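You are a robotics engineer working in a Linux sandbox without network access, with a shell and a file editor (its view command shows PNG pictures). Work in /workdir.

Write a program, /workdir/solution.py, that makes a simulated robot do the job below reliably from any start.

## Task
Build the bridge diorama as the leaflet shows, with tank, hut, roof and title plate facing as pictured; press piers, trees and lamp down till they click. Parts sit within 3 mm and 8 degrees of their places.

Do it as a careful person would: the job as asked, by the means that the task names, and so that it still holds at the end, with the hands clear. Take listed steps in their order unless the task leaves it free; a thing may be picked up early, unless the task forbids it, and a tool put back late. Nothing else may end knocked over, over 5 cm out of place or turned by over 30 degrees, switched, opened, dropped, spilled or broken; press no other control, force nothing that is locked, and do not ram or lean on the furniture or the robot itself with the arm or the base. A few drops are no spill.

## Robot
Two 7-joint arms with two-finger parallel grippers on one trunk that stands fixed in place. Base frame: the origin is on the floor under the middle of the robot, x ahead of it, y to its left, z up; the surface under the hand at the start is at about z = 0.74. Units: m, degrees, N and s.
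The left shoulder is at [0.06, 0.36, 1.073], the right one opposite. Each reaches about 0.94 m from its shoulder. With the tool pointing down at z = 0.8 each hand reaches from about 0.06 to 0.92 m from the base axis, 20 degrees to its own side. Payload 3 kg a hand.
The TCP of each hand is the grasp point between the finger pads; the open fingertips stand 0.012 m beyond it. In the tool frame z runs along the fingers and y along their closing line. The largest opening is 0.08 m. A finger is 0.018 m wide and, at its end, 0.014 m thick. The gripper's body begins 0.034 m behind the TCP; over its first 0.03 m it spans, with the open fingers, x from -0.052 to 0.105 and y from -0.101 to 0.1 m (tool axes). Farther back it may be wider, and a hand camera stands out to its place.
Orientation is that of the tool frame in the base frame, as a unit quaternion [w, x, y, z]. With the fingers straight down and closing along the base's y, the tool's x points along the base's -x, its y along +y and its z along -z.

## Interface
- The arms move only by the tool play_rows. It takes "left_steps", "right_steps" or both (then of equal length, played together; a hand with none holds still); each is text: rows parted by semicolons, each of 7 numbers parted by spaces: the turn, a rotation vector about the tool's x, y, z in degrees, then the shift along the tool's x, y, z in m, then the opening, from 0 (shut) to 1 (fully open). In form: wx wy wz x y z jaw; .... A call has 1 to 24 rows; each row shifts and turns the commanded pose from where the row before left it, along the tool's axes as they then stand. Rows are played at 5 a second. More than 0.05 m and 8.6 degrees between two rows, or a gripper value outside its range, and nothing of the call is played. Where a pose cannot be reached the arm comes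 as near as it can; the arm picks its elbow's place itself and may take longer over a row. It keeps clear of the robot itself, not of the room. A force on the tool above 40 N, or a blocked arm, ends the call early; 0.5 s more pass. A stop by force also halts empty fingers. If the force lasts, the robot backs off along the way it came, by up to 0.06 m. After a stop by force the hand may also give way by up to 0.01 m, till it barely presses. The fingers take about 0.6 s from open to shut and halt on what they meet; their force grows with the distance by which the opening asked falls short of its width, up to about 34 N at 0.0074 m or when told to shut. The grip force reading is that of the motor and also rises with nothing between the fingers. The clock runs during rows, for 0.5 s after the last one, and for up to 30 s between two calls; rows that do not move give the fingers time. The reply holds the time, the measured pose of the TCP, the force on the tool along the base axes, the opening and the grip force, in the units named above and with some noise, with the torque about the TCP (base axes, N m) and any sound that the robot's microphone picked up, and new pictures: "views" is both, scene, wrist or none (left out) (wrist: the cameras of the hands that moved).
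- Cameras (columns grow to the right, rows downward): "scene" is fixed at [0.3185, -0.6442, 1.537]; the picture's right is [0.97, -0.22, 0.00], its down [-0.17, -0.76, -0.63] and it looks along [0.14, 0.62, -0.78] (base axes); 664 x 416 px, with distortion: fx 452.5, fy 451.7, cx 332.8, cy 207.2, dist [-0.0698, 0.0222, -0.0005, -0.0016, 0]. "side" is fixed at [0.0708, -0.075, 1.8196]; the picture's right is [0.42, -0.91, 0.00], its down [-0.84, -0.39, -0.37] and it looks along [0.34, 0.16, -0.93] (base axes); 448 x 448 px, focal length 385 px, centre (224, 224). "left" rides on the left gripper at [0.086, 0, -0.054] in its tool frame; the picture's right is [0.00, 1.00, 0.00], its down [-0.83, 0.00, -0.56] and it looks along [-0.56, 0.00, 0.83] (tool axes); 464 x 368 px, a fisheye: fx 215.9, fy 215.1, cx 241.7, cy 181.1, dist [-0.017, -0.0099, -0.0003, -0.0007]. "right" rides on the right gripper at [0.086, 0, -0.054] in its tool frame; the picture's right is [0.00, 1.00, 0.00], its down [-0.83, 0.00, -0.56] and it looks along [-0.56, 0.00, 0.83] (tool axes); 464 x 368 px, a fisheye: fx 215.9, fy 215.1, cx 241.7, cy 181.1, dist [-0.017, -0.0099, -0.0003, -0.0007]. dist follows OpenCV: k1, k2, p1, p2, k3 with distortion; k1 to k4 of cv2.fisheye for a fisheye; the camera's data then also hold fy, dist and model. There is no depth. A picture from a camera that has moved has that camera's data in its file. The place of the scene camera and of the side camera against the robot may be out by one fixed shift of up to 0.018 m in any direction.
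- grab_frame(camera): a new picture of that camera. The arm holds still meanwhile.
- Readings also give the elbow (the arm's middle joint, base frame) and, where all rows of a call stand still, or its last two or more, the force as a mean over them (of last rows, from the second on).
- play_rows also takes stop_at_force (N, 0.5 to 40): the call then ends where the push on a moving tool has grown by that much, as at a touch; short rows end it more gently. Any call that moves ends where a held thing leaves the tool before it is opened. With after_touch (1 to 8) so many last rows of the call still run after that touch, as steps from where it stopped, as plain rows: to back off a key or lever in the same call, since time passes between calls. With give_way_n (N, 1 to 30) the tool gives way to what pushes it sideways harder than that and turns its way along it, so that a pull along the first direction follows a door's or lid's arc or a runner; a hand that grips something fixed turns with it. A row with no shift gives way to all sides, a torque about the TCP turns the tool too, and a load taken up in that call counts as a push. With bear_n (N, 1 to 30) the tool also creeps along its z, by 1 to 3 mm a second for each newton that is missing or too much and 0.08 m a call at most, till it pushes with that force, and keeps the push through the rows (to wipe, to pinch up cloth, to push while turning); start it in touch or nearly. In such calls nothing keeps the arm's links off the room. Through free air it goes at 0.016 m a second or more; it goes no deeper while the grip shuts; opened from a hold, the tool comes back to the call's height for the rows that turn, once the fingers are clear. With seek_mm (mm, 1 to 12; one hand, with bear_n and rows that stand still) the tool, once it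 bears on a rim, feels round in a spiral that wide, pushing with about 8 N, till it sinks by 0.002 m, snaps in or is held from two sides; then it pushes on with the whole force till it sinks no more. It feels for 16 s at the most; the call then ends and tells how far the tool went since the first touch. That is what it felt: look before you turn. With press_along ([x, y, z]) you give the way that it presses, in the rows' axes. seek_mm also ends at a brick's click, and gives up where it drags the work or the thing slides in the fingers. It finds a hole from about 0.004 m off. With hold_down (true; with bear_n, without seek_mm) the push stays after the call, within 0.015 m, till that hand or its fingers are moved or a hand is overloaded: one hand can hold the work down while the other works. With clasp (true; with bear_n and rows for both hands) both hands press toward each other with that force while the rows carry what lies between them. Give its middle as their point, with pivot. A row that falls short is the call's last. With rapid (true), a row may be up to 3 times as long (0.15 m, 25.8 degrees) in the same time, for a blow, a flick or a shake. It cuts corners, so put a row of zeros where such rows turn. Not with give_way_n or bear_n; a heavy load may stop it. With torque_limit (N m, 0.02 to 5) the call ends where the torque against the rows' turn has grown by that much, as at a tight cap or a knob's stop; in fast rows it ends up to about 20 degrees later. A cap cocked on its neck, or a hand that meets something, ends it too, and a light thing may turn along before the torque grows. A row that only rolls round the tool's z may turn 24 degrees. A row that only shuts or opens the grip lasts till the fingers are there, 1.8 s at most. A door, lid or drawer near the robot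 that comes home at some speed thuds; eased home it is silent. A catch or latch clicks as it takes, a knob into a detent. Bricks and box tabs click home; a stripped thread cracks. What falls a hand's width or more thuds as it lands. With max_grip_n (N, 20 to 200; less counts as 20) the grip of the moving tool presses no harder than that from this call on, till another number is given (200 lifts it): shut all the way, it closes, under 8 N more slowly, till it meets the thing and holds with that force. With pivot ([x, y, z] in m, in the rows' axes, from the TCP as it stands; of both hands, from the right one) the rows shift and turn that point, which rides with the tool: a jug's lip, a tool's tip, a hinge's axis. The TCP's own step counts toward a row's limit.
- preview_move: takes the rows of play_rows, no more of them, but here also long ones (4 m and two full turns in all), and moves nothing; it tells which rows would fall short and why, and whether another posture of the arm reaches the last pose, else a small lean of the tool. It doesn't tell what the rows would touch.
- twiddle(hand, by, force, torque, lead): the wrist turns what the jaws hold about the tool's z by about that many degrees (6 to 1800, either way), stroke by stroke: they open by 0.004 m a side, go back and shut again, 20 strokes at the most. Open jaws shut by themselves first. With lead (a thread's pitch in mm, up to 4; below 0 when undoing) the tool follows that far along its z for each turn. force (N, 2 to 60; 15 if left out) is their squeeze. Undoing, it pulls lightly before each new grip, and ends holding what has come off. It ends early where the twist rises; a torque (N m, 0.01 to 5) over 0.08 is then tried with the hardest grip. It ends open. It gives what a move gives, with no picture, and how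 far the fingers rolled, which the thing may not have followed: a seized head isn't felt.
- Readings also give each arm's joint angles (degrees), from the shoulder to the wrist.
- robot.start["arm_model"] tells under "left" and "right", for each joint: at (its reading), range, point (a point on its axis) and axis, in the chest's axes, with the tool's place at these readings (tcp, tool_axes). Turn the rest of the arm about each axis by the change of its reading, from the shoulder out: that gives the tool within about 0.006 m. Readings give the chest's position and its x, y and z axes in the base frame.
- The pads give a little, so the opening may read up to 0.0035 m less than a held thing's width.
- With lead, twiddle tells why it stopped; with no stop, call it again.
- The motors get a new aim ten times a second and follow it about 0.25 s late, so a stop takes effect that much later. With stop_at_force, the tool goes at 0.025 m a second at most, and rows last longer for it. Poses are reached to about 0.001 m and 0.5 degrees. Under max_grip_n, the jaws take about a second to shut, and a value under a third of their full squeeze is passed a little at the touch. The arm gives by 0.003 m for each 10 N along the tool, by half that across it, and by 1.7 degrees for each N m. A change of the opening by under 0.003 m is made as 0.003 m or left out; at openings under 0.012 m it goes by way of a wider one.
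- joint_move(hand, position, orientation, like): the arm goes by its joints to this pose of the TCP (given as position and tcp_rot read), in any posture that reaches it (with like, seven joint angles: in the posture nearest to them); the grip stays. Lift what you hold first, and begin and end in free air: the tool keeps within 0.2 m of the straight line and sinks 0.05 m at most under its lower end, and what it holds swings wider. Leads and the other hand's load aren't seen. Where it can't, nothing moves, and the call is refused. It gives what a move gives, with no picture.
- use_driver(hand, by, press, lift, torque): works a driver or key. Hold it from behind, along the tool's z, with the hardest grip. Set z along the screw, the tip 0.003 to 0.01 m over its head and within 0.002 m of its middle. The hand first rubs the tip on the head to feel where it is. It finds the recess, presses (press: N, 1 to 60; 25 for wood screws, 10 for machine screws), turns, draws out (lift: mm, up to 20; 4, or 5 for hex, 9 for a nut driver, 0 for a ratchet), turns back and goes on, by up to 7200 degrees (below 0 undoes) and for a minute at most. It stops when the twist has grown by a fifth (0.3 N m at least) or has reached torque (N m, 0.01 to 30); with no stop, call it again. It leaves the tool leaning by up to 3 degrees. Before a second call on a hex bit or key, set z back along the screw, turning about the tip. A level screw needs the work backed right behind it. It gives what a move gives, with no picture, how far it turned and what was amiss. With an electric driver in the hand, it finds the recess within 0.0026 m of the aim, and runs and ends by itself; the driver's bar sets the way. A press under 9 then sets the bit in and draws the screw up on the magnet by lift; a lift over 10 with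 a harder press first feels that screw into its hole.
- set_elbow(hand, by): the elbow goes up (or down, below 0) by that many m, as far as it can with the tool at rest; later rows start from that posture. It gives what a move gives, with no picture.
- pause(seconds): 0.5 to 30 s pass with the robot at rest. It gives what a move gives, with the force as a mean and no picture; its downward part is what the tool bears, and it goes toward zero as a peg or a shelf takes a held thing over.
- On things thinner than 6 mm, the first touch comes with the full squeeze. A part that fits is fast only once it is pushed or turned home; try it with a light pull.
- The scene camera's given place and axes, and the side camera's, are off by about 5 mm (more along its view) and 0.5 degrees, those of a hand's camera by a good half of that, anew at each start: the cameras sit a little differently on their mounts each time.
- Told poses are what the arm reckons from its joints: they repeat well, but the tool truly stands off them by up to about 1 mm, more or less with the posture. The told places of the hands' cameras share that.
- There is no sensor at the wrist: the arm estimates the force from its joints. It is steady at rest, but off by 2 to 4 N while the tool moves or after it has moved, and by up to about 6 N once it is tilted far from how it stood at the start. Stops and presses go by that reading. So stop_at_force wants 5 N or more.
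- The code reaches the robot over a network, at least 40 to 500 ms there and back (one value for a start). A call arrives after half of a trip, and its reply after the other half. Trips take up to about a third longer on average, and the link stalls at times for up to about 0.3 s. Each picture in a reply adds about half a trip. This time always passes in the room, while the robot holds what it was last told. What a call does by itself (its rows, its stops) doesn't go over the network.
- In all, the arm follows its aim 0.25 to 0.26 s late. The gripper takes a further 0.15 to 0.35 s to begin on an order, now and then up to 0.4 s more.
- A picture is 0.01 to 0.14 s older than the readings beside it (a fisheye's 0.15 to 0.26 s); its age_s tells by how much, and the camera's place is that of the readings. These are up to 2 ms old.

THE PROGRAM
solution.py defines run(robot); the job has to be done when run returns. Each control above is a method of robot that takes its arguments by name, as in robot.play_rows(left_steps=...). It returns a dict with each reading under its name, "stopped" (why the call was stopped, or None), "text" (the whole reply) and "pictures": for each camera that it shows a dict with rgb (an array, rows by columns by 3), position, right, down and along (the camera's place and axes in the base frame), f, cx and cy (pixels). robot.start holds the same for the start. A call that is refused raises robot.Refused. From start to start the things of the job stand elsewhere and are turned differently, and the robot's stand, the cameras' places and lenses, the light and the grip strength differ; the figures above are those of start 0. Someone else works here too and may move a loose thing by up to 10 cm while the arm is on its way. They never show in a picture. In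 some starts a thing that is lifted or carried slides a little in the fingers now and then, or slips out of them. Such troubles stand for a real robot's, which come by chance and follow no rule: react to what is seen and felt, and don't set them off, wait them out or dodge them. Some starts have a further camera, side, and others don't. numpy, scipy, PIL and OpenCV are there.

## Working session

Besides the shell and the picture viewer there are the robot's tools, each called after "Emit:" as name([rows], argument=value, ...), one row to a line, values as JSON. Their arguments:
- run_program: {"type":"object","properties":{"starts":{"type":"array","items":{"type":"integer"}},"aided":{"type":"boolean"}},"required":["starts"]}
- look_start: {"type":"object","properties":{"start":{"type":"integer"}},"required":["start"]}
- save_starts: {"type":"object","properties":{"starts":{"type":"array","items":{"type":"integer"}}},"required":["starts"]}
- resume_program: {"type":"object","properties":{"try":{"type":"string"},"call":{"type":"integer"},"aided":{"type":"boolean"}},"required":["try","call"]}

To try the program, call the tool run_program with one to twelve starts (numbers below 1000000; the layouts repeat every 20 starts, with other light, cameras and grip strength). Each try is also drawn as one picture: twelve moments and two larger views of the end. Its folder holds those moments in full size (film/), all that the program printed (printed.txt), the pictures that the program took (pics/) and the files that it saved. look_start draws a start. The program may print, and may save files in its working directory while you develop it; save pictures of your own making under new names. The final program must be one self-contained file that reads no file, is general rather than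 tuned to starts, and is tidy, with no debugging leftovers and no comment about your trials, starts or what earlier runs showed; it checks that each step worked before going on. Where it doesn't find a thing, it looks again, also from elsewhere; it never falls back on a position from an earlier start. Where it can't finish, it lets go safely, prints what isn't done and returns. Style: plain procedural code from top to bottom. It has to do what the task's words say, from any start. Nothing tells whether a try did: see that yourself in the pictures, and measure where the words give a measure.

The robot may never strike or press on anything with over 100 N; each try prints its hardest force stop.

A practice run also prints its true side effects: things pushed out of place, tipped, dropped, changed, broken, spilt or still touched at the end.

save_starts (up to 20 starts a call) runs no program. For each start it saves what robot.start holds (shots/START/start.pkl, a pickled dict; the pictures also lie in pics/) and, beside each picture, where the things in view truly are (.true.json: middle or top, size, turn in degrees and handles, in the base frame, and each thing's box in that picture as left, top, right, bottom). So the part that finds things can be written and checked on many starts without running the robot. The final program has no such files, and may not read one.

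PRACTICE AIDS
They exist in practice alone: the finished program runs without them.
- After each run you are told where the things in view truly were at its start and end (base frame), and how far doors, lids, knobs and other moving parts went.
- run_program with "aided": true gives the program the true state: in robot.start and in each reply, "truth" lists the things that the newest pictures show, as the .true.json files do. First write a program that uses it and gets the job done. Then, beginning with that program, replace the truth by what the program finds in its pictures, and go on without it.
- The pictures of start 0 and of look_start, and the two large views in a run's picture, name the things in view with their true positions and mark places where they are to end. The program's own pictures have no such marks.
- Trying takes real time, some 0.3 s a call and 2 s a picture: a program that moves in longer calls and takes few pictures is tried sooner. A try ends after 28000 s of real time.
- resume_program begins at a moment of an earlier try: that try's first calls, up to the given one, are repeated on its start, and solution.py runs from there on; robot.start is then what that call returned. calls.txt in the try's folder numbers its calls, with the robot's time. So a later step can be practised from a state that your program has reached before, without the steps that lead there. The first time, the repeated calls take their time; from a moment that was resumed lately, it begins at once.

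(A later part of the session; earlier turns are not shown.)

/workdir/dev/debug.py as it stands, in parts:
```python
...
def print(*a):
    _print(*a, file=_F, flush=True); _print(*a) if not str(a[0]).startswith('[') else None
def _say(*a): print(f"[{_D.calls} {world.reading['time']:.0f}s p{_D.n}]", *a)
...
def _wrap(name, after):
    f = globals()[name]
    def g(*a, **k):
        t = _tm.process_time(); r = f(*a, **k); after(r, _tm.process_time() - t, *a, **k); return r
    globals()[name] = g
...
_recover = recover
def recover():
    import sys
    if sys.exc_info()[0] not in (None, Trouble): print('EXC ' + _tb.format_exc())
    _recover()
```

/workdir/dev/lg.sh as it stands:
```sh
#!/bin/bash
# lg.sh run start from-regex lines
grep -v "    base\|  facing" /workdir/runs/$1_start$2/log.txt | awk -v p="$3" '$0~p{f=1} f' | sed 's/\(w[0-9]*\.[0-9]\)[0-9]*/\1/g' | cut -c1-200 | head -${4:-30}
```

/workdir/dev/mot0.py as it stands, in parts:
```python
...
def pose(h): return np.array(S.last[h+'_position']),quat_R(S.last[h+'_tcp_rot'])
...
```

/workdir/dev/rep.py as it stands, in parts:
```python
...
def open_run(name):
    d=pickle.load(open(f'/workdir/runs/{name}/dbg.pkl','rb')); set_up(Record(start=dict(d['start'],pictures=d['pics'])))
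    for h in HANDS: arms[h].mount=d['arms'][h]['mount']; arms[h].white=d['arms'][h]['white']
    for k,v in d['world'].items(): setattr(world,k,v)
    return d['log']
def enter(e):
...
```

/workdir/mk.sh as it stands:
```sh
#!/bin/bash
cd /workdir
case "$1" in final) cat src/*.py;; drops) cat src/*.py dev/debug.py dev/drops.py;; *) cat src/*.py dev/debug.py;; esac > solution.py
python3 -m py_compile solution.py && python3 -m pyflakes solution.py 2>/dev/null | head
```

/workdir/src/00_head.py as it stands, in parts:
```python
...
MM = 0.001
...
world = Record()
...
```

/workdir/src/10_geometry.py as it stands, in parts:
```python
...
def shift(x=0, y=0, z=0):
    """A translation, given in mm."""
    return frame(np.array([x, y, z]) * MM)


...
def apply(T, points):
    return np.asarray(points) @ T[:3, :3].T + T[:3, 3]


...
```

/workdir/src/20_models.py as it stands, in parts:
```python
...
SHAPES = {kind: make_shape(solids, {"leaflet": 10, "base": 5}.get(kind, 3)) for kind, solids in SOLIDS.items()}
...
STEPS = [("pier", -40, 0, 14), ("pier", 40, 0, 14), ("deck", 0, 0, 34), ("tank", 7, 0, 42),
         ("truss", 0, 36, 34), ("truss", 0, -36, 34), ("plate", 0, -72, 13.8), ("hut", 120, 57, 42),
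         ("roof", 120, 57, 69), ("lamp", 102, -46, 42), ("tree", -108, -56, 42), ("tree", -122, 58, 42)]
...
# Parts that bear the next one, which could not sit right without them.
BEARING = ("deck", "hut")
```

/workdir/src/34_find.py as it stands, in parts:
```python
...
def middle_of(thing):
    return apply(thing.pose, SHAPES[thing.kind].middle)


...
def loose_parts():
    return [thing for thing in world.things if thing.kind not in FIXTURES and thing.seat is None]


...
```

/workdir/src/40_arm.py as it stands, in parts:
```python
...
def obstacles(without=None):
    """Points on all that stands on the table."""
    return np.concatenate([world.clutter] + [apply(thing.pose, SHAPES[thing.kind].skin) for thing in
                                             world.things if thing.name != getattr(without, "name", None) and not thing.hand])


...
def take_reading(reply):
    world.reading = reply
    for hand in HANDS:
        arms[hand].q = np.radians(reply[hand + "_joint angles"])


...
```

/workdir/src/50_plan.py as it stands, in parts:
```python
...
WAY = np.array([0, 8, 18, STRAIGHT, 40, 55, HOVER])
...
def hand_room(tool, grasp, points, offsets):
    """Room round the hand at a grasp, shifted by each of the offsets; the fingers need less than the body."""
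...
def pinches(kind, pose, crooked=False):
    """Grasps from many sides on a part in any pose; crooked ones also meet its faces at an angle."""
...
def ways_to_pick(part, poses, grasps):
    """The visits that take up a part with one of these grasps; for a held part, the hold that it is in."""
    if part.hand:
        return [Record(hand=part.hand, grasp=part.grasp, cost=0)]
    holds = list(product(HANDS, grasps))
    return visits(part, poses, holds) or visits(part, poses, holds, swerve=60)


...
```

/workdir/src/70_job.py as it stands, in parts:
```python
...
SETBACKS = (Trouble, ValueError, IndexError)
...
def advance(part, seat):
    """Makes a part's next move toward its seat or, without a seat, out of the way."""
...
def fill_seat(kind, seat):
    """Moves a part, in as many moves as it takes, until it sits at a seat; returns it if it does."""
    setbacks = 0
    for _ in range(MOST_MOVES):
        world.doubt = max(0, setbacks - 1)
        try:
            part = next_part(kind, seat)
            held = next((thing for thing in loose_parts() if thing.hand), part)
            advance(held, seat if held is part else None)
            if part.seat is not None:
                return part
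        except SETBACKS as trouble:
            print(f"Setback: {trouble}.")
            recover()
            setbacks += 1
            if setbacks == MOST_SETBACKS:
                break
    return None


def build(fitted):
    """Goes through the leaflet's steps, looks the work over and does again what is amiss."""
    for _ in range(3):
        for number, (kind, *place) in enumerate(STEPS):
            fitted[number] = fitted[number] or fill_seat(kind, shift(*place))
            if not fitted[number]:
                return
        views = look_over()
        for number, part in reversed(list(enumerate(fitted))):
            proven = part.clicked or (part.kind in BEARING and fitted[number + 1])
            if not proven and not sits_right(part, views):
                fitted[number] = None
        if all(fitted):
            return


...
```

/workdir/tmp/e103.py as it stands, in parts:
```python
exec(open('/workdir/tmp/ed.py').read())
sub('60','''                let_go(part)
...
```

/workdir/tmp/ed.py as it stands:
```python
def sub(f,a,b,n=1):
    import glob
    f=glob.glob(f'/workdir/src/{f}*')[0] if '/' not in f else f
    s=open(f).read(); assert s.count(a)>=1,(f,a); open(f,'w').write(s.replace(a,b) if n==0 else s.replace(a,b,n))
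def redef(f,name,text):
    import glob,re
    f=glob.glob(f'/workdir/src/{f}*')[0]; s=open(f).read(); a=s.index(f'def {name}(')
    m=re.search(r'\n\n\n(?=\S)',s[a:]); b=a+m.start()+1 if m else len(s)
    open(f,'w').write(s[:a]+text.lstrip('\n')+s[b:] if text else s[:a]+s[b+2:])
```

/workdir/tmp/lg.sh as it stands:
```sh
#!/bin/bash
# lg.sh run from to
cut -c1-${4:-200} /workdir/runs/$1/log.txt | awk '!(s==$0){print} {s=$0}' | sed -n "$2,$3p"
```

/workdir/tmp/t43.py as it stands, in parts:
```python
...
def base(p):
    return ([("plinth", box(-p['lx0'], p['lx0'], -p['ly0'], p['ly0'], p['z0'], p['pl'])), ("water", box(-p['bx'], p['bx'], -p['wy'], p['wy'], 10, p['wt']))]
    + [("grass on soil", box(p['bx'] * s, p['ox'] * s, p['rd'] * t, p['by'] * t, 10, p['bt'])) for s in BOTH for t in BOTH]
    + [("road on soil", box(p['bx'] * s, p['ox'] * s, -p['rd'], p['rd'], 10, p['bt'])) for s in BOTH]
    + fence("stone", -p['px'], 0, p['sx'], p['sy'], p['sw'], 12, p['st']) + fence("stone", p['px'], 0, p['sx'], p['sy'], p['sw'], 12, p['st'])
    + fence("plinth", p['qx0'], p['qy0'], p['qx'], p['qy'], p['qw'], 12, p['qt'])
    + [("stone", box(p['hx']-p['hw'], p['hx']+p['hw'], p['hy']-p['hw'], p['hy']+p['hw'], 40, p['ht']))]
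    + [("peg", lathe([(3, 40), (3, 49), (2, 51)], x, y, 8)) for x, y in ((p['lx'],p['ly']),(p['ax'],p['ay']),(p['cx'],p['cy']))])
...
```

Emit:
run_program(starts=[61,62,63,64,65,66,67,68,69,70], aided=true)

```text
start 61: the program ran to its end; ended at 876 s after 535 calls; force stops 0; side effects: none; picture: runs/028_start61/film.png
truly, at the start (base frame, m): diorama base middle [0.578, 0.083, 0.765], turned 8.0 degrees; bridge truss middle [0.672, 0.353, 0.757], turned -71.0 degrees; bridge truss middle [0.793, 0.326, 0.757], turned -76.0 degrees; bridge deck middle [0.596, 0.31, 0.745], turned -93.0 degrees; guard hut middle [0.535, -0.438, 0.757], turned 139.0 degrees; hut roof middle [0.488, -0.189, 0.751], turned -168.0 degrees; title plate middle [0.518, -0.354, 0.749], turned 80.0 degrees; forest green model middle [0.856, -0.367, 0.757], turned -130.0 degrees; bridge pier middle [0.49, 0.4, 0.75], turned 165.0 degrees; model tree middle [0.571, -0.106, 0.753], turned -166.0 degrees; bridge pier middle [0.503, 0.253, 0.75], turned -84.0 degrees; model tree middle [0.738, -0.247, 0.753], turned 111.0 degrees; model street lamp middle [0.442, -0.362, 0.748], turned 139.0 degrees
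truly, at the end (base frame, m): diorama base middle [0.578, 0.084, 0.765], turned 8.0 degrees; bridge truss middle [0.572, 0.119, 0.791], turned 8.0 degrees; bridge truss middle [0.583, 0.048, 0.791], turned -172.0 degrees; bridge deck middle [0.579, 0.084, 0.78], turned -172.0 degrees; guard hut middle [0.689, 0.157, 0.799], turned 8.0 degrees; hut roof middle [0.689, 0.157, 0.82], turned -172.0 degrees; title plate middle [0.588, 0.013, 0.763], turned 8.0 degrees; forest green model middle [0.584, 0.085, 0.798], turned 8.0 degrees; bridge pier middle [0.618, 0.089, 0.767], turned 8.0 degrees; model tree middle [0.479, 0.013, 0.822], turned -52.0 degrees; bridge pier middle [0.538, 0.078, 0.767], turned 8.0 degrees; model tree middle [0.449, 0.124, 0.822], turned -23.0 degrees; model street lamp middle [0.685, 0.053, 0.816], turned -94.0 degrees
truly, parts that move: green gift box lid flap turns from 90 (shut) to 0 (open) degrees: 0 at the start, 0 to 0 on the way, 0 at the end; green gift box lid turns from 90 (shut) to 0 (open) degrees: 0 at the start, 0 to 0 on the way, 0 at the end; green gift box left lid wing turns from 90 (shut) to 0 (open) degrees: 0 at the start, 0 to 0 on the way, 0 at the end
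The diorama is built.

start 62: the program ran to its end; ended at 988 s after 557 calls; force stops 0; side effects: none; picture: runs/028_start62/film.png
truly, at the start (base frame, m): diorama base middle [0.561, 0.15, 0.765], turned -90.0 degrees; bridge truss middle [0.648, 0.454, 0.757], turned -90.0 degrees; bridge truss middle [0.736, 0.439, 0.757], turned -96.0 degrees; bridge deck middle [0.525, 0.412, 0.745], turned 172.0 degrees; guard hut middle [0.715, -0.164, 0.757], turned 81.0 degrees; hut roof middle [0.73, -0.088, 0.751], turned -73.0 degrees; title plate middle [0.545, -0.186, 0.749], turned 106.0 degrees; forest green model middle [0.427, -0.341, 0.757], turned -67.0 degrees; bridge pier middle [0.705, 0.204, 0.75], turned -29.0 degrees; model tree middle [0.5, -0.076, 0.753], turned 71.0 degrees; bridge pier middle [0.414, 0.277, 0.75], turned 123.0 degrees; model tree middle [0.41, -0.092, 0.753], turned -14.0 degrees; model street lamp middle [0.763, -0.331, 0.748], turned -55.0 degrees; diorama leaflet middle [0.885, 0.193, 0.873], turned -83.0 degrees
truly, at the end (base frame, m): diorama base middle [0.561, 0.15, 0.765], turned -90.0 degrees; bridge truss middle [0.597, 0.151, 0.791], turned -90.0 degrees; bridge truss middle [0.525, 0.15, 0.791], turned 90.0 degrees; bridge deck middle [0.561, 0.15, 0.78], turned 90.0 degrees; guard hut middle [0.618, 0.03, 0.799], turned -90.0 degrees; hut roof middle [0.619, 0.03, 0.82], turned -90.0 degrees; title plate middle [0.489, 0.15, 0.763], turned -90.0 degrees; forest green model middle [0.562, 0.142, 0.798], turned -90.0 degrees; bridge pier middle [0.561, 0.19, 0.767], turned -90.0 degrees; model tree middle [0.505, 0.258, 0.822], turned 30.0 degrees; bridge pier middle [0.561, 0.11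, 0.767], turned -90.0 degrees; model tree middle [0.619, 0.272, 0.822], turned -102.0 degrees; model street lamp middle [0.515, 0.048, 0.816], turned 17.0 degrees
truly, parts that move: green gift box lid flap turns from 90 (shut) to 0 (open) degrees: 0 at the start, 0 to 0 on the way, 0 at the end; green gift box left lid wing turns from 90 (shut) to 0 (open) degrees: 0 at the start, 0 to 0 on the way, 0 at the end; green gift box lid turns from 90 (shut) to 0 (open) degrees: 0 at the start, 0 to 0 on the way, 0 at the end
Setback: the pier has slipped out of the fingers.
The diorama is built.

start 63: the program ran to its end; ended at 854 s after 531 calls; force stops 0; side effects: none; picture: runs/028_start63/film.png
truly, at the start (base frame, m): diorama base middle [0.388, 0.058, 0.765], turned -87.0 degrees; bridge truss middle [0.487, 0.381, 0.757], turned -79.0 degrees; bridge truss middle [0.639, 0.276, 0.757], turned -52.0 degrees; bridge deck middle [0.404, 0.338, 0.745], turned 91.0 degrees; guard hut middle [0.321, -0.178, 0.757], turned 87.0 degrees; hut roof middle [0.613, -0.326, 0.751], turned 159.0 degrees; title plate middle [0.241, -0.034, 0.749], turned 64.0 degrees; forest green model middle [0.455, -0.502, 0.757], turned -142.0 degrees; bridge pier middle [0.298, 0.498, 0.75], turned 26.0 degrees; model tree middle [0.372, -0.249, 0.753], turned 9.0 degrees; bridge pier middle [0.276, 0.349, 0.75], turned -127.0 degrees; model tree middle [0.347, -0.377, 0.753], turned 38.0 degrees; model street lamp middle [0.241, -0.143, 0.748], turned 119.0 degrees; blue retail carton middle [0.806, -0.353, 0.815], turned -92.0 degrees; diorama leaflet middle [0.673, -0.04, 0.873], turned -92.0 degrees; blue retail carton middle [0.806, -0.35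, 0.765], turned -88.0 degrees
truly, at the end (base frame, m): diorama base middle [0.388, 0.058, 0.765], turned -87.0 degrees; bridge truss middle [0.353, 0.056, 0.791], turned -87.0 degrees; bridge truss middle [0.425, 0.06, 0.791], turned 93.0 degrees; bridge deck middle [0.389, 0.058, 0.78], turned 93.0 degrees; guard hut middle [0.451, -0.058, 0.799], turned -87.0 degrees; hut roof middle [0.452, -0.058, 0.82], turned -87.0 degrees; title plate middle [0.317, 0.055, 0.763], turned -87.0 degrees; forest green model middle [0.389, 0.051, 0.798], turned -87.0 degrees; bridge pier middle [0.39, 0.018, 0.767], turned 93.0 degrees; model tree middle [0.327, 0.164, 0.822], turned 33.0 degrees; bridge pier middle [0.387, 0.098, 0.767], turned -87.0 degrees; model tree middle [0.441, 0.183, 0.822], turned -58.0 degrees; model street lamp middle [0.347, -0.046, 0.816], turned -3.0 degrees
truly, parts that move: green gift box lid flap turns from 90 (shut) to 0 (open) degrees: 0 at the start, 0 to 0 on the way, 0 at the end; green gift box lid turns from 90 (shut) to 0 (open) degrees: 0 at the start, 0 to 0 on the way, 0 at the end; green gift box left lid wing turns from 90 (shut) to 0 (open) degrees: 0 at the start, 0 to 0 on the way, 0 at the end
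The diorama is built.

start 64: the program ran to its end; ended at 903 s after 576 calls; force stops 0; side effects: none; picture: runs/028_start64/film.png
truly, at the start (base frame, m): diorama base middle [0.575, 0.097, 0.765], turned 91.0 degrees; bridge truss middle [0.572, 0.384, 0.757], turned -89.0 degrees; bridge truss middle [0.795, 0.322, 0.757], turned -93.0 degrees; bridge deck middle [0.475, 0.48, 0.745], turned 47.0 degrees; guard hut middle [0.794, -0.274, 0.757], turned -56.0 degrees; hut roof middle [0.72, -0.297, 0.751], turned 0.0 degrees; title plate middle [0.454, -0.118, 0.749], turned -41.0 degrees; forest green model middle [0.638, -0.316, 0.757], turned 71.0 degrees; bridge pier middle [0.401, 0.258, 0.75], turned -3.0 degrees; model tree middle [0.475, -0.457, 0.753], turned 131.0 degrees; bridge pier middle [0.427, 0.084, 0.75], turned 169.0 degrees; model tree middle [0.593, -0.135, 0.753], turned 40.0 degrees; model street lamp middle [0.499, -0.225, 0.748], turned 145.0 degrees; diorama leaflet middle [0.803, 0.018, 0.873], turned -88.0 degrees
truly, at the end (base frame, m): diorama base middle [0.608, 0.075, 0.765], turned 91.0 degrees; bridge truss middle [0.572, 0.075, 0.791], turned 92.0 degrees; bridge truss middle [0.644, 0.077, 0.791], turned -89.0 degrees; bridge deck middle [0.608, 0.075, 0.78], turned -88.0 degrees; guard hut middle [0.548, 0.194, 0.799], turned 91.0 degrees; hut roof middle [0.549, 0.194, 0.82], turned -89.0 degrees; title plate middle [0.68, 0.078, 0.763], turned 91.0 degrees; forest green model middle [0.609, 0.084, 0.798], turned 92.0 degrees; bridge pier middle [0.607, 0.115, 0.767], turned 92.0 degrees; model tree middle [0.553, -0.048, 0.822], turned 31.0 degrees; bridge pier middle [0.609,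 0.035, 0.767], turned -88.0 degrees; model tree middle [0.667, -0.031, 0.822], turned 61.0 degrees; model street lamp middle [0.652, 0.179, 0.816], turned 104.0 degrees
truly, parts that move: green gift box lid flap turns from 90 (shut) to 0 (open) degrees: 0 at the start, 0 to 0 on the way, 0 at the end; green gift box lid turns from 90 (shut) to 0 (open) degrees: 0 at the start, 0 to 0 on the way, 0 at the end; green gift box left lid wing turns from 90 (shut) to 0 (open) degrees: 0 at the start, 0 to 0 on the way, 0 at the end
The diorama is built.

start 65: the program ran to its end; ended at 1012 s after 557 calls; force stops 0; side effects: none; picture: runs/028_start65/film.png
truly, at the start (base frame, m): diorama base middle [0.609, 0.101, 0.765], turned -90.0 degrees; bridge truss middle [0.68, 0.36, 0.757], turned -110.0 degrees; bridge truss middle [0.732, 0.421, 0.757], turned -89.0 degrees; bridge deck middle [0.551, 0.422, 0.745], turned -102.0 degrees; guard hut middle [0.914, -0.135, 0.757], turned 94.0 degrees; hut roof middle [0.664, -0.116, 0.751], turned 110.0 degrees; title plate middle [0.457, -0.072, 0.749], turned 120.0 degrees; forest green model middle [0.501, -0.226, 0.757], turned -167.0 degrees; bridge pier middle [0.541, 0.303, 0.75], turned -92.0 degrees; model tree middle [0.49, -0.362, 0.753], turned 48.0 degrees; bridge pier middle [0.446, 0.443, 0.75], turned 129.0 degrees; model tree middle [0.675, -0.208, 0.753], turned -31.0 degrees; model street lamp middle [0.789, -0.188, 0.748], turned 127.0 degrees; diorama leaflet middle [0.912, 0.144, 0.873], turned -105.0 degrees
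truly, at the end (base frame, m): diorama base middle [0.609, 0.101, 0.765], turned -90.0 degrees; bridge truss middle [0.645, 0.1, 0.791], turned 90.0 degrees; bridge truss middle [0.573, 0.101, 0.791], turned -90.0 degrees; bridge deck middle [0.609, 0.101, 0.78], turned -90.0 degrees; guard hut middle [0.666, -0.019, 0.799], turned -90.0 degrees; hut roof middle [0.666, -0.019, 0.82], turned 90.0 degrees; title plate middle [0.537, 0.101, 0.763], turned -90.0 degrees; forest green model middle [0.609, 0.093, 0.798], turned -90.0 degrees; bridge pier middle [0.609, 0.141, 0.767], turned -90.0 degrees; model tree middle [0.667, 0.223, 0.822], turned 59.0 degrees; bridge pier middle [0.609, 0.061, 0.767], turned 90.0 degrees; model tree middle [0.553, 0.209, 0.822], turned 60.0 degrees; model street lamp middle [0.563, -0.001, 0.816], turned 18.0 degrees
truly, parts that move: green gift box lid flap turns from 90 (shut) to 0 (open) degrees: 0 at the start, 0 to 0 on the way, 0 at the end; green gift box lid turns from 90 (shut) to 0 (open) degrees: 0 at the start, 0 to 0 on the way, 0 at the end
The diorama is built.

start 66: the program ran to its end; ended at 843 s after 538 calls; force stops 0; side effects: none; picture: runs/028_start66/film.png
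truly, at the start (base frame, m): diorama base middle [0.377, 0.144, 0.765], turned 91.0 degrees; bridge truss middle [0.492, 0.504, 0.757], turned -80.0 degrees; bridge truss middle [0.541, 0.376, 0.757], turned -87.0 degrees; bridge deck middle [0.621, 0.478, 0.745], turned -92.0 degrees; guard hut middle [0.504, -0.321, 0.757], turned -13.0 degrees; hut roof middle [0.439, -0.125, 0.751], turned -80.0 degrees; title plate middle [0.374, -0.102, 0.749], turned -77.0 degrees; forest green model middle [0.578, -0.223, 0.757], turned -37.0 degrees; bridge pier middle [0.407, 0.402, 0.75], turned 5.0 degrees; model tree middle [0.573, -0.097, 0.753], turned -89.0 degrees; bridge pier middle [0.282, 0.52, 0.75], turned 128.0 degrees; model tree middle [0.349, -0.297, 0.753], turned 92.0 degrees; model street lamp middle [0.354, -0.195, 0.748], turned 156.0 degrees; diorama leaflet middle [0.724, 0.107, 0.873], turned -89.0 degrees; blue retail carton middle [0.806, -0.253, 0.815], turned -92.0 degrees; blue retail carton middle [0.806, -0.25, 0.765], turned -88.0 degrees
truly, at the end (base frame, m): diorama base middle [0.376, 0.144, 0.765], turned 91.0 degrees; bridge truss middle [0.413, 0.144, 0.791], turned -89.0 degrees; bridge truss middle [0.341, 0.144, 0.791], turned -89.0 degrees; bridge deck middle [0.376, 0.143, 0.78], turned -89.0 degrees; guard hut middle [0.318, 0.263, 0.799], turned 91.0 degrees; hut roof middle [0.318, 0.263, 0.82], turned -89.0 degrees; title plate middle [0.449, 0.145, 0.763], turned 91.0 degrees; forest green model middle [0.377, 0.151, 0.798], turned 91.0 degrees; bridge pier middle [0.377, 0.104, 0.767], turned -89.0 degrees; model tree middle [0.434, 0.037, 0.822], turned 46.0 degrees; bridge pier middle [0.376, 0.184, 0.767],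 turned -89.0 degrees; model tree middle [0.32, 0.021, 0.822], turned -59.0 degrees; model street lamp middle [0.421, 0.247, 0.816], turned 75.0 degrees
truly, parts that move: green gift box lid flap turns from 90 (shut) to 0 (open) degrees: 0 at the start, 0 to 0 on the way, 0 at the end; green gift box lid turns from 90 (shut) to 0 (open) degrees: 0 at the start, 0 to 0 on the way, 0 at the end; green gift box right lid wing turns from 90 (shut) to 0 (open) degrees: 0 at the start, 0 to 0 on the way, 0 at the end
The diorama is built.

start 67: the program ran to its end; ended at 1149 s after 563 calls; force stops 0; side effects: none; picture: runs/028_start67/film.png
truly, at the start (base frame, m): diorama base middle [0.466, 0.116, 0.765], turned -90.0 degrees; bridge truss middle [0.487, 0.458, 0.757], turned -99.0 degrees; bridge truss middle [0.573, 0.393, 0.757], turned -82.0 degrees; bridge deck middle [0.347, 0.503, 0.745], turned -23.0 degrees; guard hut middle [0.365, -0.133, 0.757], turned 16.0 degrees; hut roof middle [0.38, -0.249, 0.751], turned 103.0 degrees; title plate middle [0.371, -0.19, 0.749], turned 5.0 degrees; forest green model middle [0.537, -0.359, 0.757], turned -148.0 degrees; bridge pier middle [0.373, 0.378, 0.75], turned 179.0 degrees; model tree middle [0.612, -0.064, 0.753], turned -73.0 degrees; bridge pier middle [0.309, 0.121, 0.75], turned 111.0 degrees; model tree middle [0.583, -0.222, 0.753], turned 68.0 degrees; model street lamp middle [0.365, -0.324, 0.748], turned -26.0 degrees; diorama leaflet middle [0.774, 0.068, 0.873], turned -91.0 degrees; blue retail carton middle [0.856, -0.303, 0.815], turned -92.0 degrees; blue retail carton middle [0.856, -0.3, 0.765], turned -88.0 degrees
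truly, at the end (base frame, m): diorama base middle [0.48, 0.04, 0.765], turned -90.0 degrees; bridge truss middle [0.444, 0.04, 0.791], turned 90.0 degrees; bridge truss middle [0.516, 0.041, 0.791], turned -90.0 degrees; bridge deck middle [0.481, 0.041, 0.78], turned -90.0 degrees; guard hut middle [0.538, -0.079, 0.799], turned -90.0 degrees; hut roof middle [0.537, -0.08, 0.82], turned 90.0 degrees; title plate middle [0.408, 0.04, 0.763], turned -89.0 degrees; forest green model middle [0.481, 0.034, 0.798], turned -90.0 degrees; bridge pier middle [0.481, 0.0, 0.767], turned -90.0 degrees; model tree middle [0.612, -0.064, 0.753], turned -73.0 degrees; bridge pier middle [0.48, 0.08, 0.767], turned 90.0 degrees; model tree middle [0.583, -0.222, 0.753], turned 68.0 degrees; model street lamp middle [0.435, -0.062, 0.816], turned -119.0 degrees
truly, parts that move: green gift box lid flap turns from 90 (shut) to 0 (open) degrees: 0 at the start, 0 to 0 on the way, 0 at the end; green gift box lid turns from 90 (shut) to 0 (open) degrees: 0 at the start, 0 to 0 on the way, 0 at the end; green gift box left lid wing turns from 90 (shut) to 0 (open) degrees: 0 at the start, 0 to 0 on the way, 0 at the end
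Setback: no hand can bring the tree to its place.
Setback: no hand can bring the tree to its place.
Setback: no hand can bring the tree to its place.
Setback: no hand can bring the tree to its place.
Setback: no hand can bring the tree to its place.
Setback: no hand can bring the tree to its place.
Setback: no hand can bring the tree to its place.
Setback: no hand can bring the tree to its place.
Setback: no hand can bring the tree to its place.
Setback: no hand can bring the tree to its place.
Not done: tree, tree

start 68: the program ran to its end; ended at 766 s after 483 calls; force stops 0; side effects: none; picture: runs/028_start68/film.png
truly, at the start (base frame, m): diorama base middle [0.529, 0.013, 0.765], turned -107.0 degrees; bridge truss middle [0.6, 0.402, 0.757], turned -82.0 degrees; bridge truss middle [0.721, 0.369, 0.757], turned -62.0 degrees; bridge deck middle [0.491, 0.441, 0.745], turned 87.0 degrees; guard hut middle [0.358, -0.071, 0.757], turned 161.0 degrees; hut roof middle [0.373, -0.214, 0.751], turned 101.0 degrees; title plate middle [0.556, -0.279, 0.749], turned 120.0 degrees; forest green model middle [0.493, -0.461, 0.757], turned 127.0 degrees; bridge pier middle [0.361, 0.29, 0.75], turned -167.0 degrees; model tree middle [0.67, -0.383, 0.753], turned 67.0 degrees; bridge pier middle [0.379, 0.403, 0.75], turned -54.0 degrees; model tree middle [0.464, -0.286, 0.753], turned -121.0 degrees; model street lamp middle [0.636, -0.2, 0.748], turned -8.0 degrees; diorama leaflet middle [0.805, 0.038, 0.873], turned -85.0 degrees; yellow flock jar middle [0.886, 0.37, 0.776], turned -74.0 degrees
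truly, at the end (base frame, m): diorama base middle [0.53, 0.013, 0.765], turned -107.0 degrees; bridge truss middle [0.495, 0.023, 0.791], turned -108.0 degrees; bridge truss middle [0.564, 0.002, 0.791], turned 73.0 degrees; bridge deck middle [0.529, 0.012, 0.78], turned 73.0 degrees; guard hut middle [0.548, -0.119, 0.799], turned -107.0 degrees; hut roof middle [0.549, -0.119, 0.82], turned 73.0 degrees; title plate middle [0.46, 0.034, 0.763], turned -107.0 degrees; forest green model middle [0.528, 0.006, 0.798], turned -108.0 degrees; bridge pier middle [0.541, 0.051, 0.767], turned 73.0 degrees; model tree middle [0.621, 0.112, 0.822], turned 133.0 degrees; bridge pier middle [0.518, -0.026, 0.767], turned 73.0 degrees; model tree middle [0.508, 0.132, 0.822], turned 103.0 degrees; model street lamp middle [0.455, -0.071, 0.816], turned 72.0 degrees
truly, parts that move: green gift box lid flap turns from 90 (shut) to 0 (open) degrees: 0 at the start, 0 to 0 on the way, 0 at the end; green gift box lid turns from 90 (shut) to 0 (open) degrees: 0 at the start, 0 to 0 on the way, 0 at the end; green gift box right lid wing turns from 90 (shut) to 0 (open) degrees: 0 at the start, 0 to 0 on the way, 0 at the end
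The diorama is built.

start 69: the program ran to its end; ended at 926 s after 527 calls; force stops 0; side effects: none; picture: runs/028_start69/film.png
truly, at the start (base frame, m): diorama base middle [0.588, 0.044, 0.765], turned 89.0 degrees; bridge truss middle [0.558, 0.311, 0.757], turned -96.0 degrees; bridge truss middle [0.654, 0.414, 0.757], turned -120.0 degrees; bridge deck middle [0.451, 0.477, 0.745], turned -157.0 degrees; guard hut middle [0.618, -0.201, 0.757], turned 114.0 degrees; hut roof middle [0.417, 0.008, 0.751], turned -171.0 degrees; title plate middle [0.506, -0.216, 0.749], turned 176.0 degrees; forest green model middle [0.642, -0.35, 0.757], turned 170.0 degrees; bridge pier middle [0.443, 0.315, 0.75], turned 69.0 degrees; model tree middle [0.511, -0.432, 0.753], turned -130.0 degrees; bridge pier middle [0.408, 0.222, 0.75], turned 176.0 degrees; model tree middle [0.681, -0.275, 0.753], turned -15.0 degrees; model street lamp middle [0.678, -0.187, 0.748], turned 81.0 degrees; diorama leaflet middle [0.858, 0.017, 0.873], turned -96.0 degrees; blue retail carton middle [0.956, -0.353, 0.815], turned -92.0 degrees
truly, at the end (base frame, m): diorama base middle [0.588, 0.044, 0.765], turned 89.0 degrees; bridge truss middle [0.552, 0.046, 0.791], turned -91.0 degrees; bridge truss middle [0.624, 0.044, 0.791], turned -91.0 degrees; bridge deck middle [0.589, 0.044, 0.78], turned 89.0 degrees; guard hut middle [0.534, 0.166, 0.799], turned 89.0 degrees; hut roof middle [0.534, 0.165, 0.82], turned -91.0 degrees; title plate middle [0.66, 0.042, 0.763], turned 89.0 degrees; forest green model middle [0.588, 0.052, 0.798], turned 89.0 degrees; bridge pier middle [0.589, 0.084, 0.767], turned 89.0 degrees; model tree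 middle [0.528, -0.077, 0.822], turned -121.0 degrees; bridge pier middle [0.588, 0.004, 0.767], turned 89.0 degrees; model tree middle [0.642, -0.065, 0.822], turned -91.0 degrees; model street lamp middle [0.637, 0.145, 0.816], turned 124.0 degrees
truly, parts that move: green gift box lid flap turns from 90 (shut) to 0 (open) degrees: 0 at the start, 0 to 0 on the way, 0 at the end; green gift box lid turns from 90 (shut) to 0 (open) degrees: 0 at the start, 0 to 0 on the way, 0 at the end; green gift box left lid wing turns from 90 (shut) to 0 (open) degrees: 0 at the start, 0 to 0 on the way, 0 at the end
The diorama is built.

start 70: the program ran to its end; ended at 988 s after 611 calls; force stops 0; side effects: none; picture: runs/028_start70/film.png
truly, at the start (base frame, m): diorama base middle [0.411, 0.05, 0.765], turned -90.0 degrees; bridge truss middle [0.498, 0.319, 0.757], turned -81.0 degrees; bridge truss middle [0.557, 0.403, 0.757], turned -107.0 degrees; bridge deck middle [0.379, 0.314, 0.745], turned -176.0 degrees; guard hut middle [0.242, 0.054, 0.757], turned 50.0 degrees; hut roof middle [0.366, -0.198, 0.751], turned -80.0 degrees; title plate middle [0.261, -0.02, 0.749], turned 169.0 degrees; forest green model middle [0.32, -0.381, 0.757], turned -75.0 degrees; bridge pier middle [0.245, 0.196, 0.75], turned -153.0 degrees; model tree middle [0.481, -0.157, 0.753], turned -58.0 degrees; bridge pier middle [0.272, 0.412, 0.75], turned -178.0 degrees; model tree middle [0.605, -0.229, 0.753], turned 2.0 degrees; model street lamp middle [0.455, -0.37, 0.748], turned -10.0 degrees; diorama leaflet middle [0.72, 0.056, 0.873], turned -86.0 degrees; blue retail carton middle [0.806, -0.353, 0.815], turned -92.0 degrees; blue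 retail carton middle [0.806, -0.35, 0.765], turned -88.0 degrees
truly, at the end (base frame, m): diorama base middle [0.41, 0.05, 0.765], turned -90.0 degrees; bridge truss middle [0.447, 0.051, 0.791], turned -90.0 degrees; bridge truss middle [0.374, 0.05, 0.791], turned 90.0 degrees; bridge deck middle [0.411, 0.05, 0.78], turned 90.0 degrees; guard hut middle [0.467, -0.07, 0.799], turned -90.0 degrees; hut roof middle [0.467, -0.071, 0.82], turned -90.0 degrees; title plate middle [0.339, 0.05, 0.763], turned -90.0 degrees; forest green model middle [0.411, 0.041, 0.798], turned -90.0 degrees; bridge pier middle [0.411, 0.09, 0.767], turned 90.0 degrees; model tree middle [0.355, 0.158, 0.822], turned -78.0 degrees; bridge pier middle [0.41, 0.01, 0.767], turned 90.0 degrees; model tree middle [0.469, 0.172, 0.822], turned -1.0 degrees; model street lamp middle [0.364, -0.052, 0.816], turned 30.0 degrees
truly, parts that move: green gift box lid flap turns from 90 (shut) to 0 (open) degrees: 0 at the start, 0 to 0 on the way, 0 at the end; green gift box lid turns from 90 (shut) to 0 (open) degrees: 0 at the start, 0 to 0 on the way, 0 at the end
Setback: the pier has slipped out of the fingers.
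The diorama is built.
```

```bash
cd /workdir && grep -n "calibrated\|survey" runs/028_start67/log.txt | cut -c1-150; dev/lg.sh 028 67 "PLAN tree" 8; cat tmp/t84.py; cat tmp/map.py
```

```text
1:[70 108s p20]   calibrated False est-true [-11.9  77.5   0.5] yaw -0.4 tilt 0.0/0
2:[137 217s p40]   calibrated True est-true [ 0.2 -0.8  0.5] yaw 0.3 tilt 0.0/0
3:[137 217s p40] survey cpu 73 ['base', 'leaflet', 'deck', 'tank', 'roof', 'truss', 'truss', 'plate', 'tree', 'tree', 'pier', 'pier', 'hut', 'lamp'] {
[438 787s p87] PLAN tree cpu 16.2: None
Setback: no hand can bring the tree to its place.
[451 820s p91]   examined tree True cpu 5 at [610.9 -63.7] est-true [-0.4  0.1  0.5]  tilt 90.0/90
[451 820s p91] PLAN tree cpu 16.1: None
Setback: no hand can bring the tree to its place.
[466 860s p95]   examined tree True cpu 5 at [611.6 -63.9] est-true [-0.6 -0.   0.5]  tilt 90.0/90
[466 860s p95] PLAN tree cpu 14.6: None
Setback: no hand can bring the tree to its place.
exec(open('/workdir/dev/rep.py').read()); exec(open('/workdir/tmp/map.py').read())
L=open_run('022_start45'); v=enter(L[56])
for h in HANDS: arms[h].q=np.radians(world.reading[h+'_joint angles'])
t=[t for t in world.things if t.kind=='hut' and t.seat is None][0]
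im=topmap(); pic=cv2.imdecode(L[56]['pic']['rgb'],1)[...,::-1]; im[-368:,-464:]=pic
cv2.imwrite('tmp/a.png',im)
pts=obstacles(t); tree=cKDTree(pts); print(world.back)
for g in GRASPS['hut']+pinches('hut',t.pose):
    T=t.pose@g.pose; q,c=postures('right',[T]); ce,r=arm_balls('right',q); d=tree.query(ce[0])[0]-r
    H=[inverse('right',X[None],q,14,0.03)[1][0] for X in (T@shift(z=-70),shift(z=70)@T)]
    if c[0]<np.inf: print(T[:3,3],T[:3,2],T[:3,0],c,np.round(H,1),np.degrees(q[0,3]).round(),'arm',arm_clearance('right',q,tree)/MM,d[4:12].argmin()+4,'hand',round(hand_room(T,g,pts,np.outer(WAY,(0,0,1))*MM)/MM,1),round(hand_room(T,g,pts,np.outer(WAY,-T[:3,2])*MM)/MM,1),round(table_room(T,g)/MM,1))
def topmap(extra=()):
    S=900; im=np.full((int(1.1*S),int(1.7*S),3),255,np.uint8)
    def px(P): P=np.atleast_2d(P); return np.c_[(0.95-P[:,1])*S,(1.2-P[:,0])*S].astype(int)
    for P,col in [(world.clutter,None)]+[(apply(t.pose,SHAPES[t.kind].skin),(0,140,0) if not t.lost else (0,200,255)) for t in world.things]+[(P,(0,0,255)) for P in extra]:
        o=np.argsort(P[:,2])
        for p,z in zip(px(P)[o],P[o,2]): cv2.circle(im,tuple(p.tolist()),4 if col is None else 1,col or (255,int(220-min(220,(z-TABLE)*1500)),int(220-min(220,(z-TABLE)*1500))),-1)
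    cv2.rectangle(im,tuple(px([world.front,world.left])[0].tolist()),tuple(px([world.back,world.right])[0].tolist()),(0,0,0),1)
    return im
```

View /workdir/runs/028_start67/film.png

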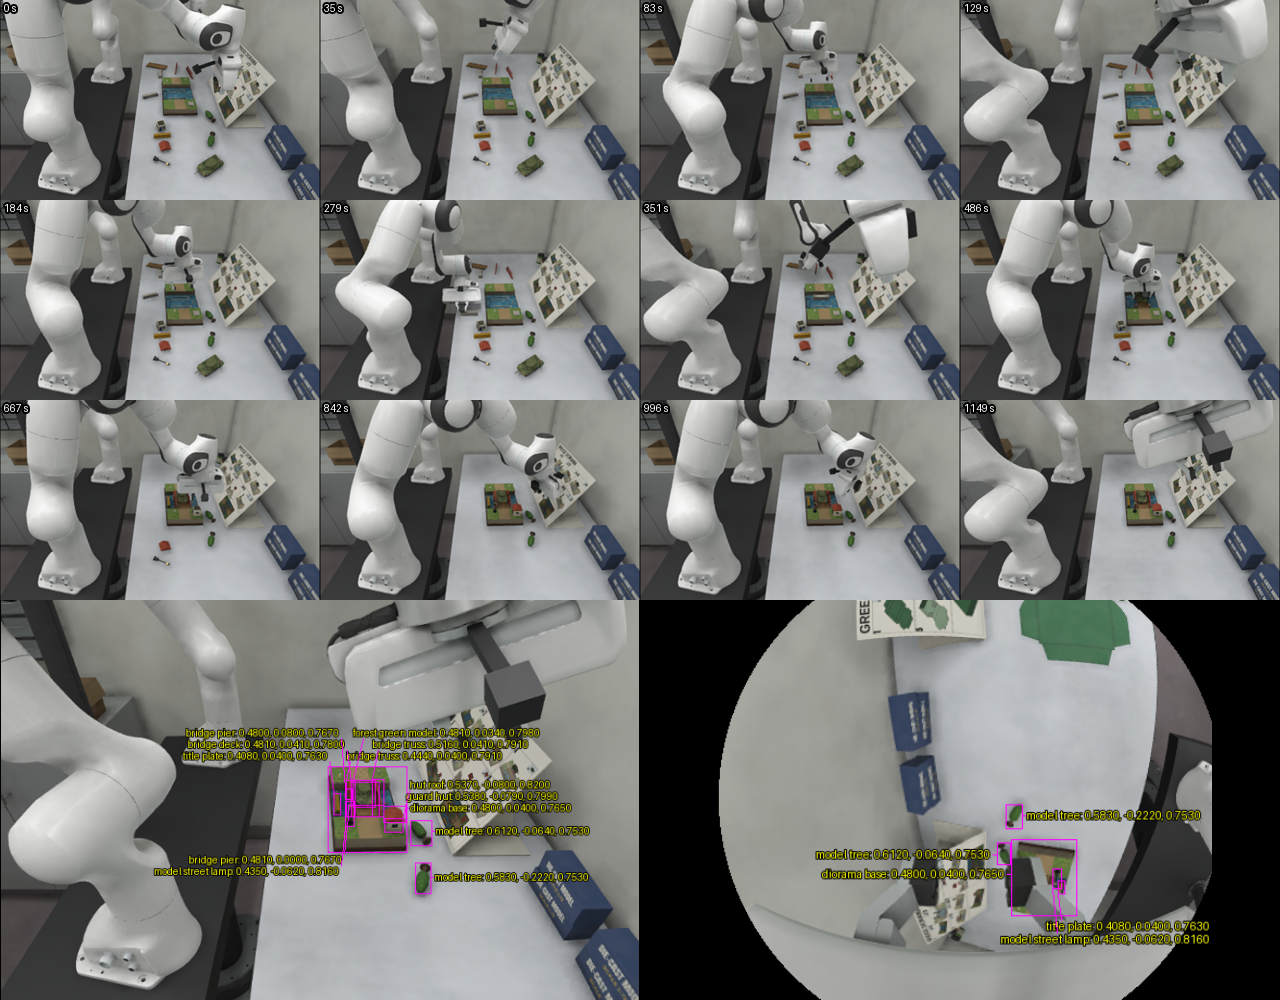

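```bash
cd /workdir && cat > tmp/e104.py <<'EOF'
exec(open('/workdir/tmp/ed.py').read())
s=open('src/50_plan.py').read()
s+='''

def pick_cost(part):
    """The cost of the easiest way to pinch a part where it lies."""
    picks = ways_to_pick(part, [part.pose], pinches(part.kind, part.pose))
    return picks[0].cost + picks[0].grasp.cost if picks else np.inf


def gets_boxed_in(part):
    """Whether a part will be hard to take up once the steps before its own are done."""
    last = max(number for number, (kind, *_) in enumerate(STEPS) if kind == part.kind)
    built = np.concatenate([apply(world.base.pose @ shift(*place), SHAPES[kind].skin) for kind, *place in STEPS[:last]])
    if cKDTree(built).query(middle_of(part))[0] > 0.15:
        return False
    clutter, cost_now = world.clutter, pick_cost(part)
    world.clutter = np.r_[clutter, built]
    cost_then = pick_cost(part)
    world.clutter = clutter
    return cost_then > cost_now + 2
'''
open('src/50_plan.py','w').write(s)
sub('70','''        except SETBACKS as trouble:
            print(f"Setback: {trouble}.")
            recover()
            setbacks += 1''','''        except SETBACKS as trouble:
            recover(trouble)
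            setbacks += 1''')
sub('70','''        except SETBACKS as trouble:
            print(f"Setback: {trouble}.")
            recover()
''','''        except SETBACKS as trouble:
            recover(trouble)
''')
sub('60','''def recover():
    """Brings the working hand up into free air, and notes a part that it has lost."""
''','''def recover(trouble):
    """Brings the working hand up into free air, and notes a part that it has lost."""
    print(f"Setback: {trouble}.")
''')
sub('70','def build(fitted):','''def clear_surroundings():
    """Moves those parts to free places that the growing diorama would box in."""
    world.doubt = 0
    for part in loose_parts():
        for _ in range(4):
            try:
                if not (part.hand or gets_boxed_in(part)):
                    break
                advance(part, None)
            except SETBACKS as trouble:
                recover(trouble)


def build(fitted):''')
sub('70','''            fitted[number] = fitted[number] or fill_seat(kind, shift(*place))
''','''            if kind in TALL and not fitted[number]:
                clear_surroundings()
            fitted[number] = fitted[number] or fill_seat(kind, shift(*place))
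''')
sub('20','''BEARING = ("deck", "hut")
''','''BEARING = ("deck", "hut")
# Parts with which the diorama grows tall enough to stand in the hand's way.
TALL = ("tank", "hut")
''')
sub('dev/debug.py','''def recover():
    import sys
    if sys.exc_info()[0] not in (None, Trouble): print('EXC ' + _tb.format_exc())
    _recover()''','''def recover(t):
    if not isinstance(t, Trouble): print('EXC ' + _tb.format_exc())
    _recover(t)
_wrap('gets_boxed_in', lambda r, t, p: _say(f'  BOXED {p.kind}') if r else None)''')
EOF
python3 tmp/e104.py && cat > tmp/t104.py <<'EOF'
exec(open('/workdir/dev/rep.py').read())
runs=sorted(glob.glob('runs/027_*')+glob.glob('runs/028_*'))[int(sys.argv[1])::2]
for run in runs:
    L=open_run(run[5:]); e=next(e for e in L if any(t['kind']=='deck' and t['seat'] is not None for t in e['things'])); enter(e); take_reading(e['reading'])
    o=[]; pc=pick_cost; t0=time.process_time()
    def pick_cost(p): c=pc(p); o.append(f'{p.kind} {c:.1f}'); return c
    r=[p.kind for p in loose_parts() if not p.hand and gets_boxed_in(p)]; pick_cost=pc
    print(run[5:],r,[a+'>'+b.split()[1] for a,b in zip(o[::2],o[1::2])],round(time.process_time()-t0))
EOF
export OMP_NUM_THREADS=1 OPENBLAS_NUM_THREADS=1; (python3 tmp/t104.py 0 > tmp/o0 2>&1 & python3 tmp/t104.py 1 > tmp/o1 2>&1; wait; cat tmp/o0 tmp/o1 | tr -d "'")
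```

```text
027_start52 [] [tree 0.4>0.4] 1
027_start54 [] [roof 0.7>0.7, hut 0.4>0.4] 6
027_start56 [] [tank 1.2>1.2, tree 0.7>1.2] 3
027_start58 [] [roof 0.7>0.7, lamp 0.6>0.6] 4
027_start60 [] [hut 0.4>0.4] 3
028_start61 [] [tree 0.2>0.2] 1
028_start63 [] [plate 1.3>1.3] 3
028_start65 [] [roof 0.6>0.6] 2
028_start67 [] [tree inf>inf, tree 0.1>0.1, hut 0.5>0.5] 8
028_start69 [] [roof 0.7>0.7] 2
027_start53 [] [hut 0.6>0.6, lamp 0.7>0.7] 4
027_start55 [] [roof 1.3>1.7, plate 1.0>1.0, tree 0.2>0.2] 5
027_start57 [] [tree 2.1>2.1, lamp 0.9>0.9] 3
027_start59 [] [tree 0.5>0.5, hut 0.3>0.3] 6
027_start61 [] [tree 0.2>0.2] 1
028_start62 [] [roof 0.6>0.6, tree 0.2>0.2] 2
028_start64 [] [tree 1.1>1.1] 1
028_start66 [] [] 0
028_start68 [] [hut 0.3>0.3, lamp 0.6>0.6] 5
028_start70 [] [roof 0.9>0.9, plate 1.3>1.3, tree 0.3>0.6, hut 0.5>0.5] 10
```

```bash
cd /workdir && cat > tmp/t105.py <<'EOF'
exec(open('/workdir/dev/rep.py').read())
L=open_run('028_start67')
for stage in ('deck','plate','lamp'):
    e=next(e for e in L if any(t['kind']==stage and t['seat'] is not None for t in e['things'])); enter(e); take_reading(e['reading'])
    t=min([p for p in loose_parts() if p.kind=='tree'],key=lambda p:-middle_of(p)[1])
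    t0=time.process_time(); P=pinches('tree',t.pose,True); picks=ways_to_pick(t,[t.pose],P)
    print(stage,len(P),len(picks),[(v.hand[0],round(v.cost,1),round(v.grasp.cost,1)) for v in picks[:4]],round(time.process_time()-t0,1))
    pts=obstacles(t); R=[]
    for g in P:
        T=t.pose@g.pose; R.append((min(hand_room(T,g,pts,np.outer(WAY,(0,0,1))*MM),hand_room(T,g,pts,np.outer(WAY,-T[:3,2])*MM))/MM,hand_room(T,g,pts,np.zeros((1,3)))/MM,g.cost,g.width,*T[:3,1],*T[:3,2]))
    R=np.array(R); print(R[np.argsort(-R[:,0])[:3]]); print(R[np.argsort(-R[:,1])[:2]])
print(middle_of(t),t.pose[:3,2],world.leaflet.pose[:3,3])
EOF
export OMP_NUM_THREADS=1 OPENBLAS_NUM_THREADS=1; python3 tmp/t105.py
```

```text
deck 143 19 [('r', np.float64(0.6), 2.7), ('r', np.float64(0.6), 2.7), ('l', np.float64(0.6), 2.7), ('l', np.float64(0.6), 2.7)] 3.6
[[ 6.2   6.2   3.45 43.77 -0.53 -0.85  0.   -0.   -0.   -1.  ]
 [ 6.2   6.2   3.45 43.77  0.53  0.85 -0.   -0.   -0.   -1.  ]
 [ 4.81  4.81  2.65 43.77 -0.53 -0.85  0.   -0.   -0.   -1.  ]]
[[ 6.2   6.2   3.45 43.77 -0.53 -0.85  0.   -0.   -0.   -1.  ]
 [ 6.2   6.2   3.45 43.77  0.53  0.85 -0.   -0.   -0.   -1.  ]]
plate 143 19 [('r', np.float64(1.7), 1.5), ('r', np.float64(1.7), 1.5), ('r', np.float64(0.6), 2.7), ('l', np.float64(1.7), 1.5)] 5.1
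[[ 6.35  6.35  3.45 43.77 -0.53 -0.85  0.   -0.   -0.   -1.  ]
 [ 6.35  6.35  3.45 43.77  0.53  0.85 -0.   -0.   -0.   -1.  ]
 [ 4.81  4.81  2.65 43.77 -0.53 -0.85  0.   -0.   -0.   -1.  ]]
[[ 6.35  6.35  3.45 43.77 -0.53 -0.85  0.   -0.   -0.   -1.  ]
 [ 6.35  6.35  3.45 43.77  0.53  0.85 -0.   -0.   -0.   -1.  ]]
lamp 143 0 [] 10.5
[[ 0.33  0.33  3.45 43.77  0.53  0.85 -0.   -0.32  0.2  -0.93]
 [-0.42 -0.42  2.8  43.77  0.53  0.85 -0.   -0.32  0.2  -0.93]
 [-4.53 -4.53  4.9  42.49 -0.52 -0.82  0.24 -0.13 -0.2  -0.97]]
[[ 0.33  0.33  3.45 43.77  0.53  0.85 -0.   -0.32  0.2  -0.93]
 [-0.42 -0.42  2.8  43.77  0.53  0.85 -0.   -0.32  0.2  -0.93]]
[ 0.61 -0.06  0.75] [-0.31  0.95  0.03] [0.77 0.07 0.74]
```

```bash
cd /workdir && cat > tmp/e105.py <<'EOF'
exec(open('/workdir/tmp/ed.py').read())
redef('50','pick_cost','''
def pick_cost(part):
    """The cost of the easiest way to pinch a part where it lies."""
    for crooked in (False, True):
        picks = ways_to_pick(part, [part.pose], pinches(part.kind, part.pose, crooked))
        if picks:
            return picks[0].cost + picks[0].grasp.cost
    return np.inf
''')
EOF
python3 tmp/e105.py; sed -i "s/glob.glob('runs\/027_\*')+glob.glob('runs\/028_\*'))\[int(sys.argv\[1\])::2\]/glob.glob('runs\/028_start67'))/" tmp/t104.py; export OMP_NUM_THREADS=1 OPENBLAS_NUM_THREADS=1; python3 tmp/t104.py; ./mk.sh
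```

```text
028_start67 ['tree'] ['tree 3.2>inf', 'tree 0.1>0.1', 'hut 0.5>0.5'] 26
```

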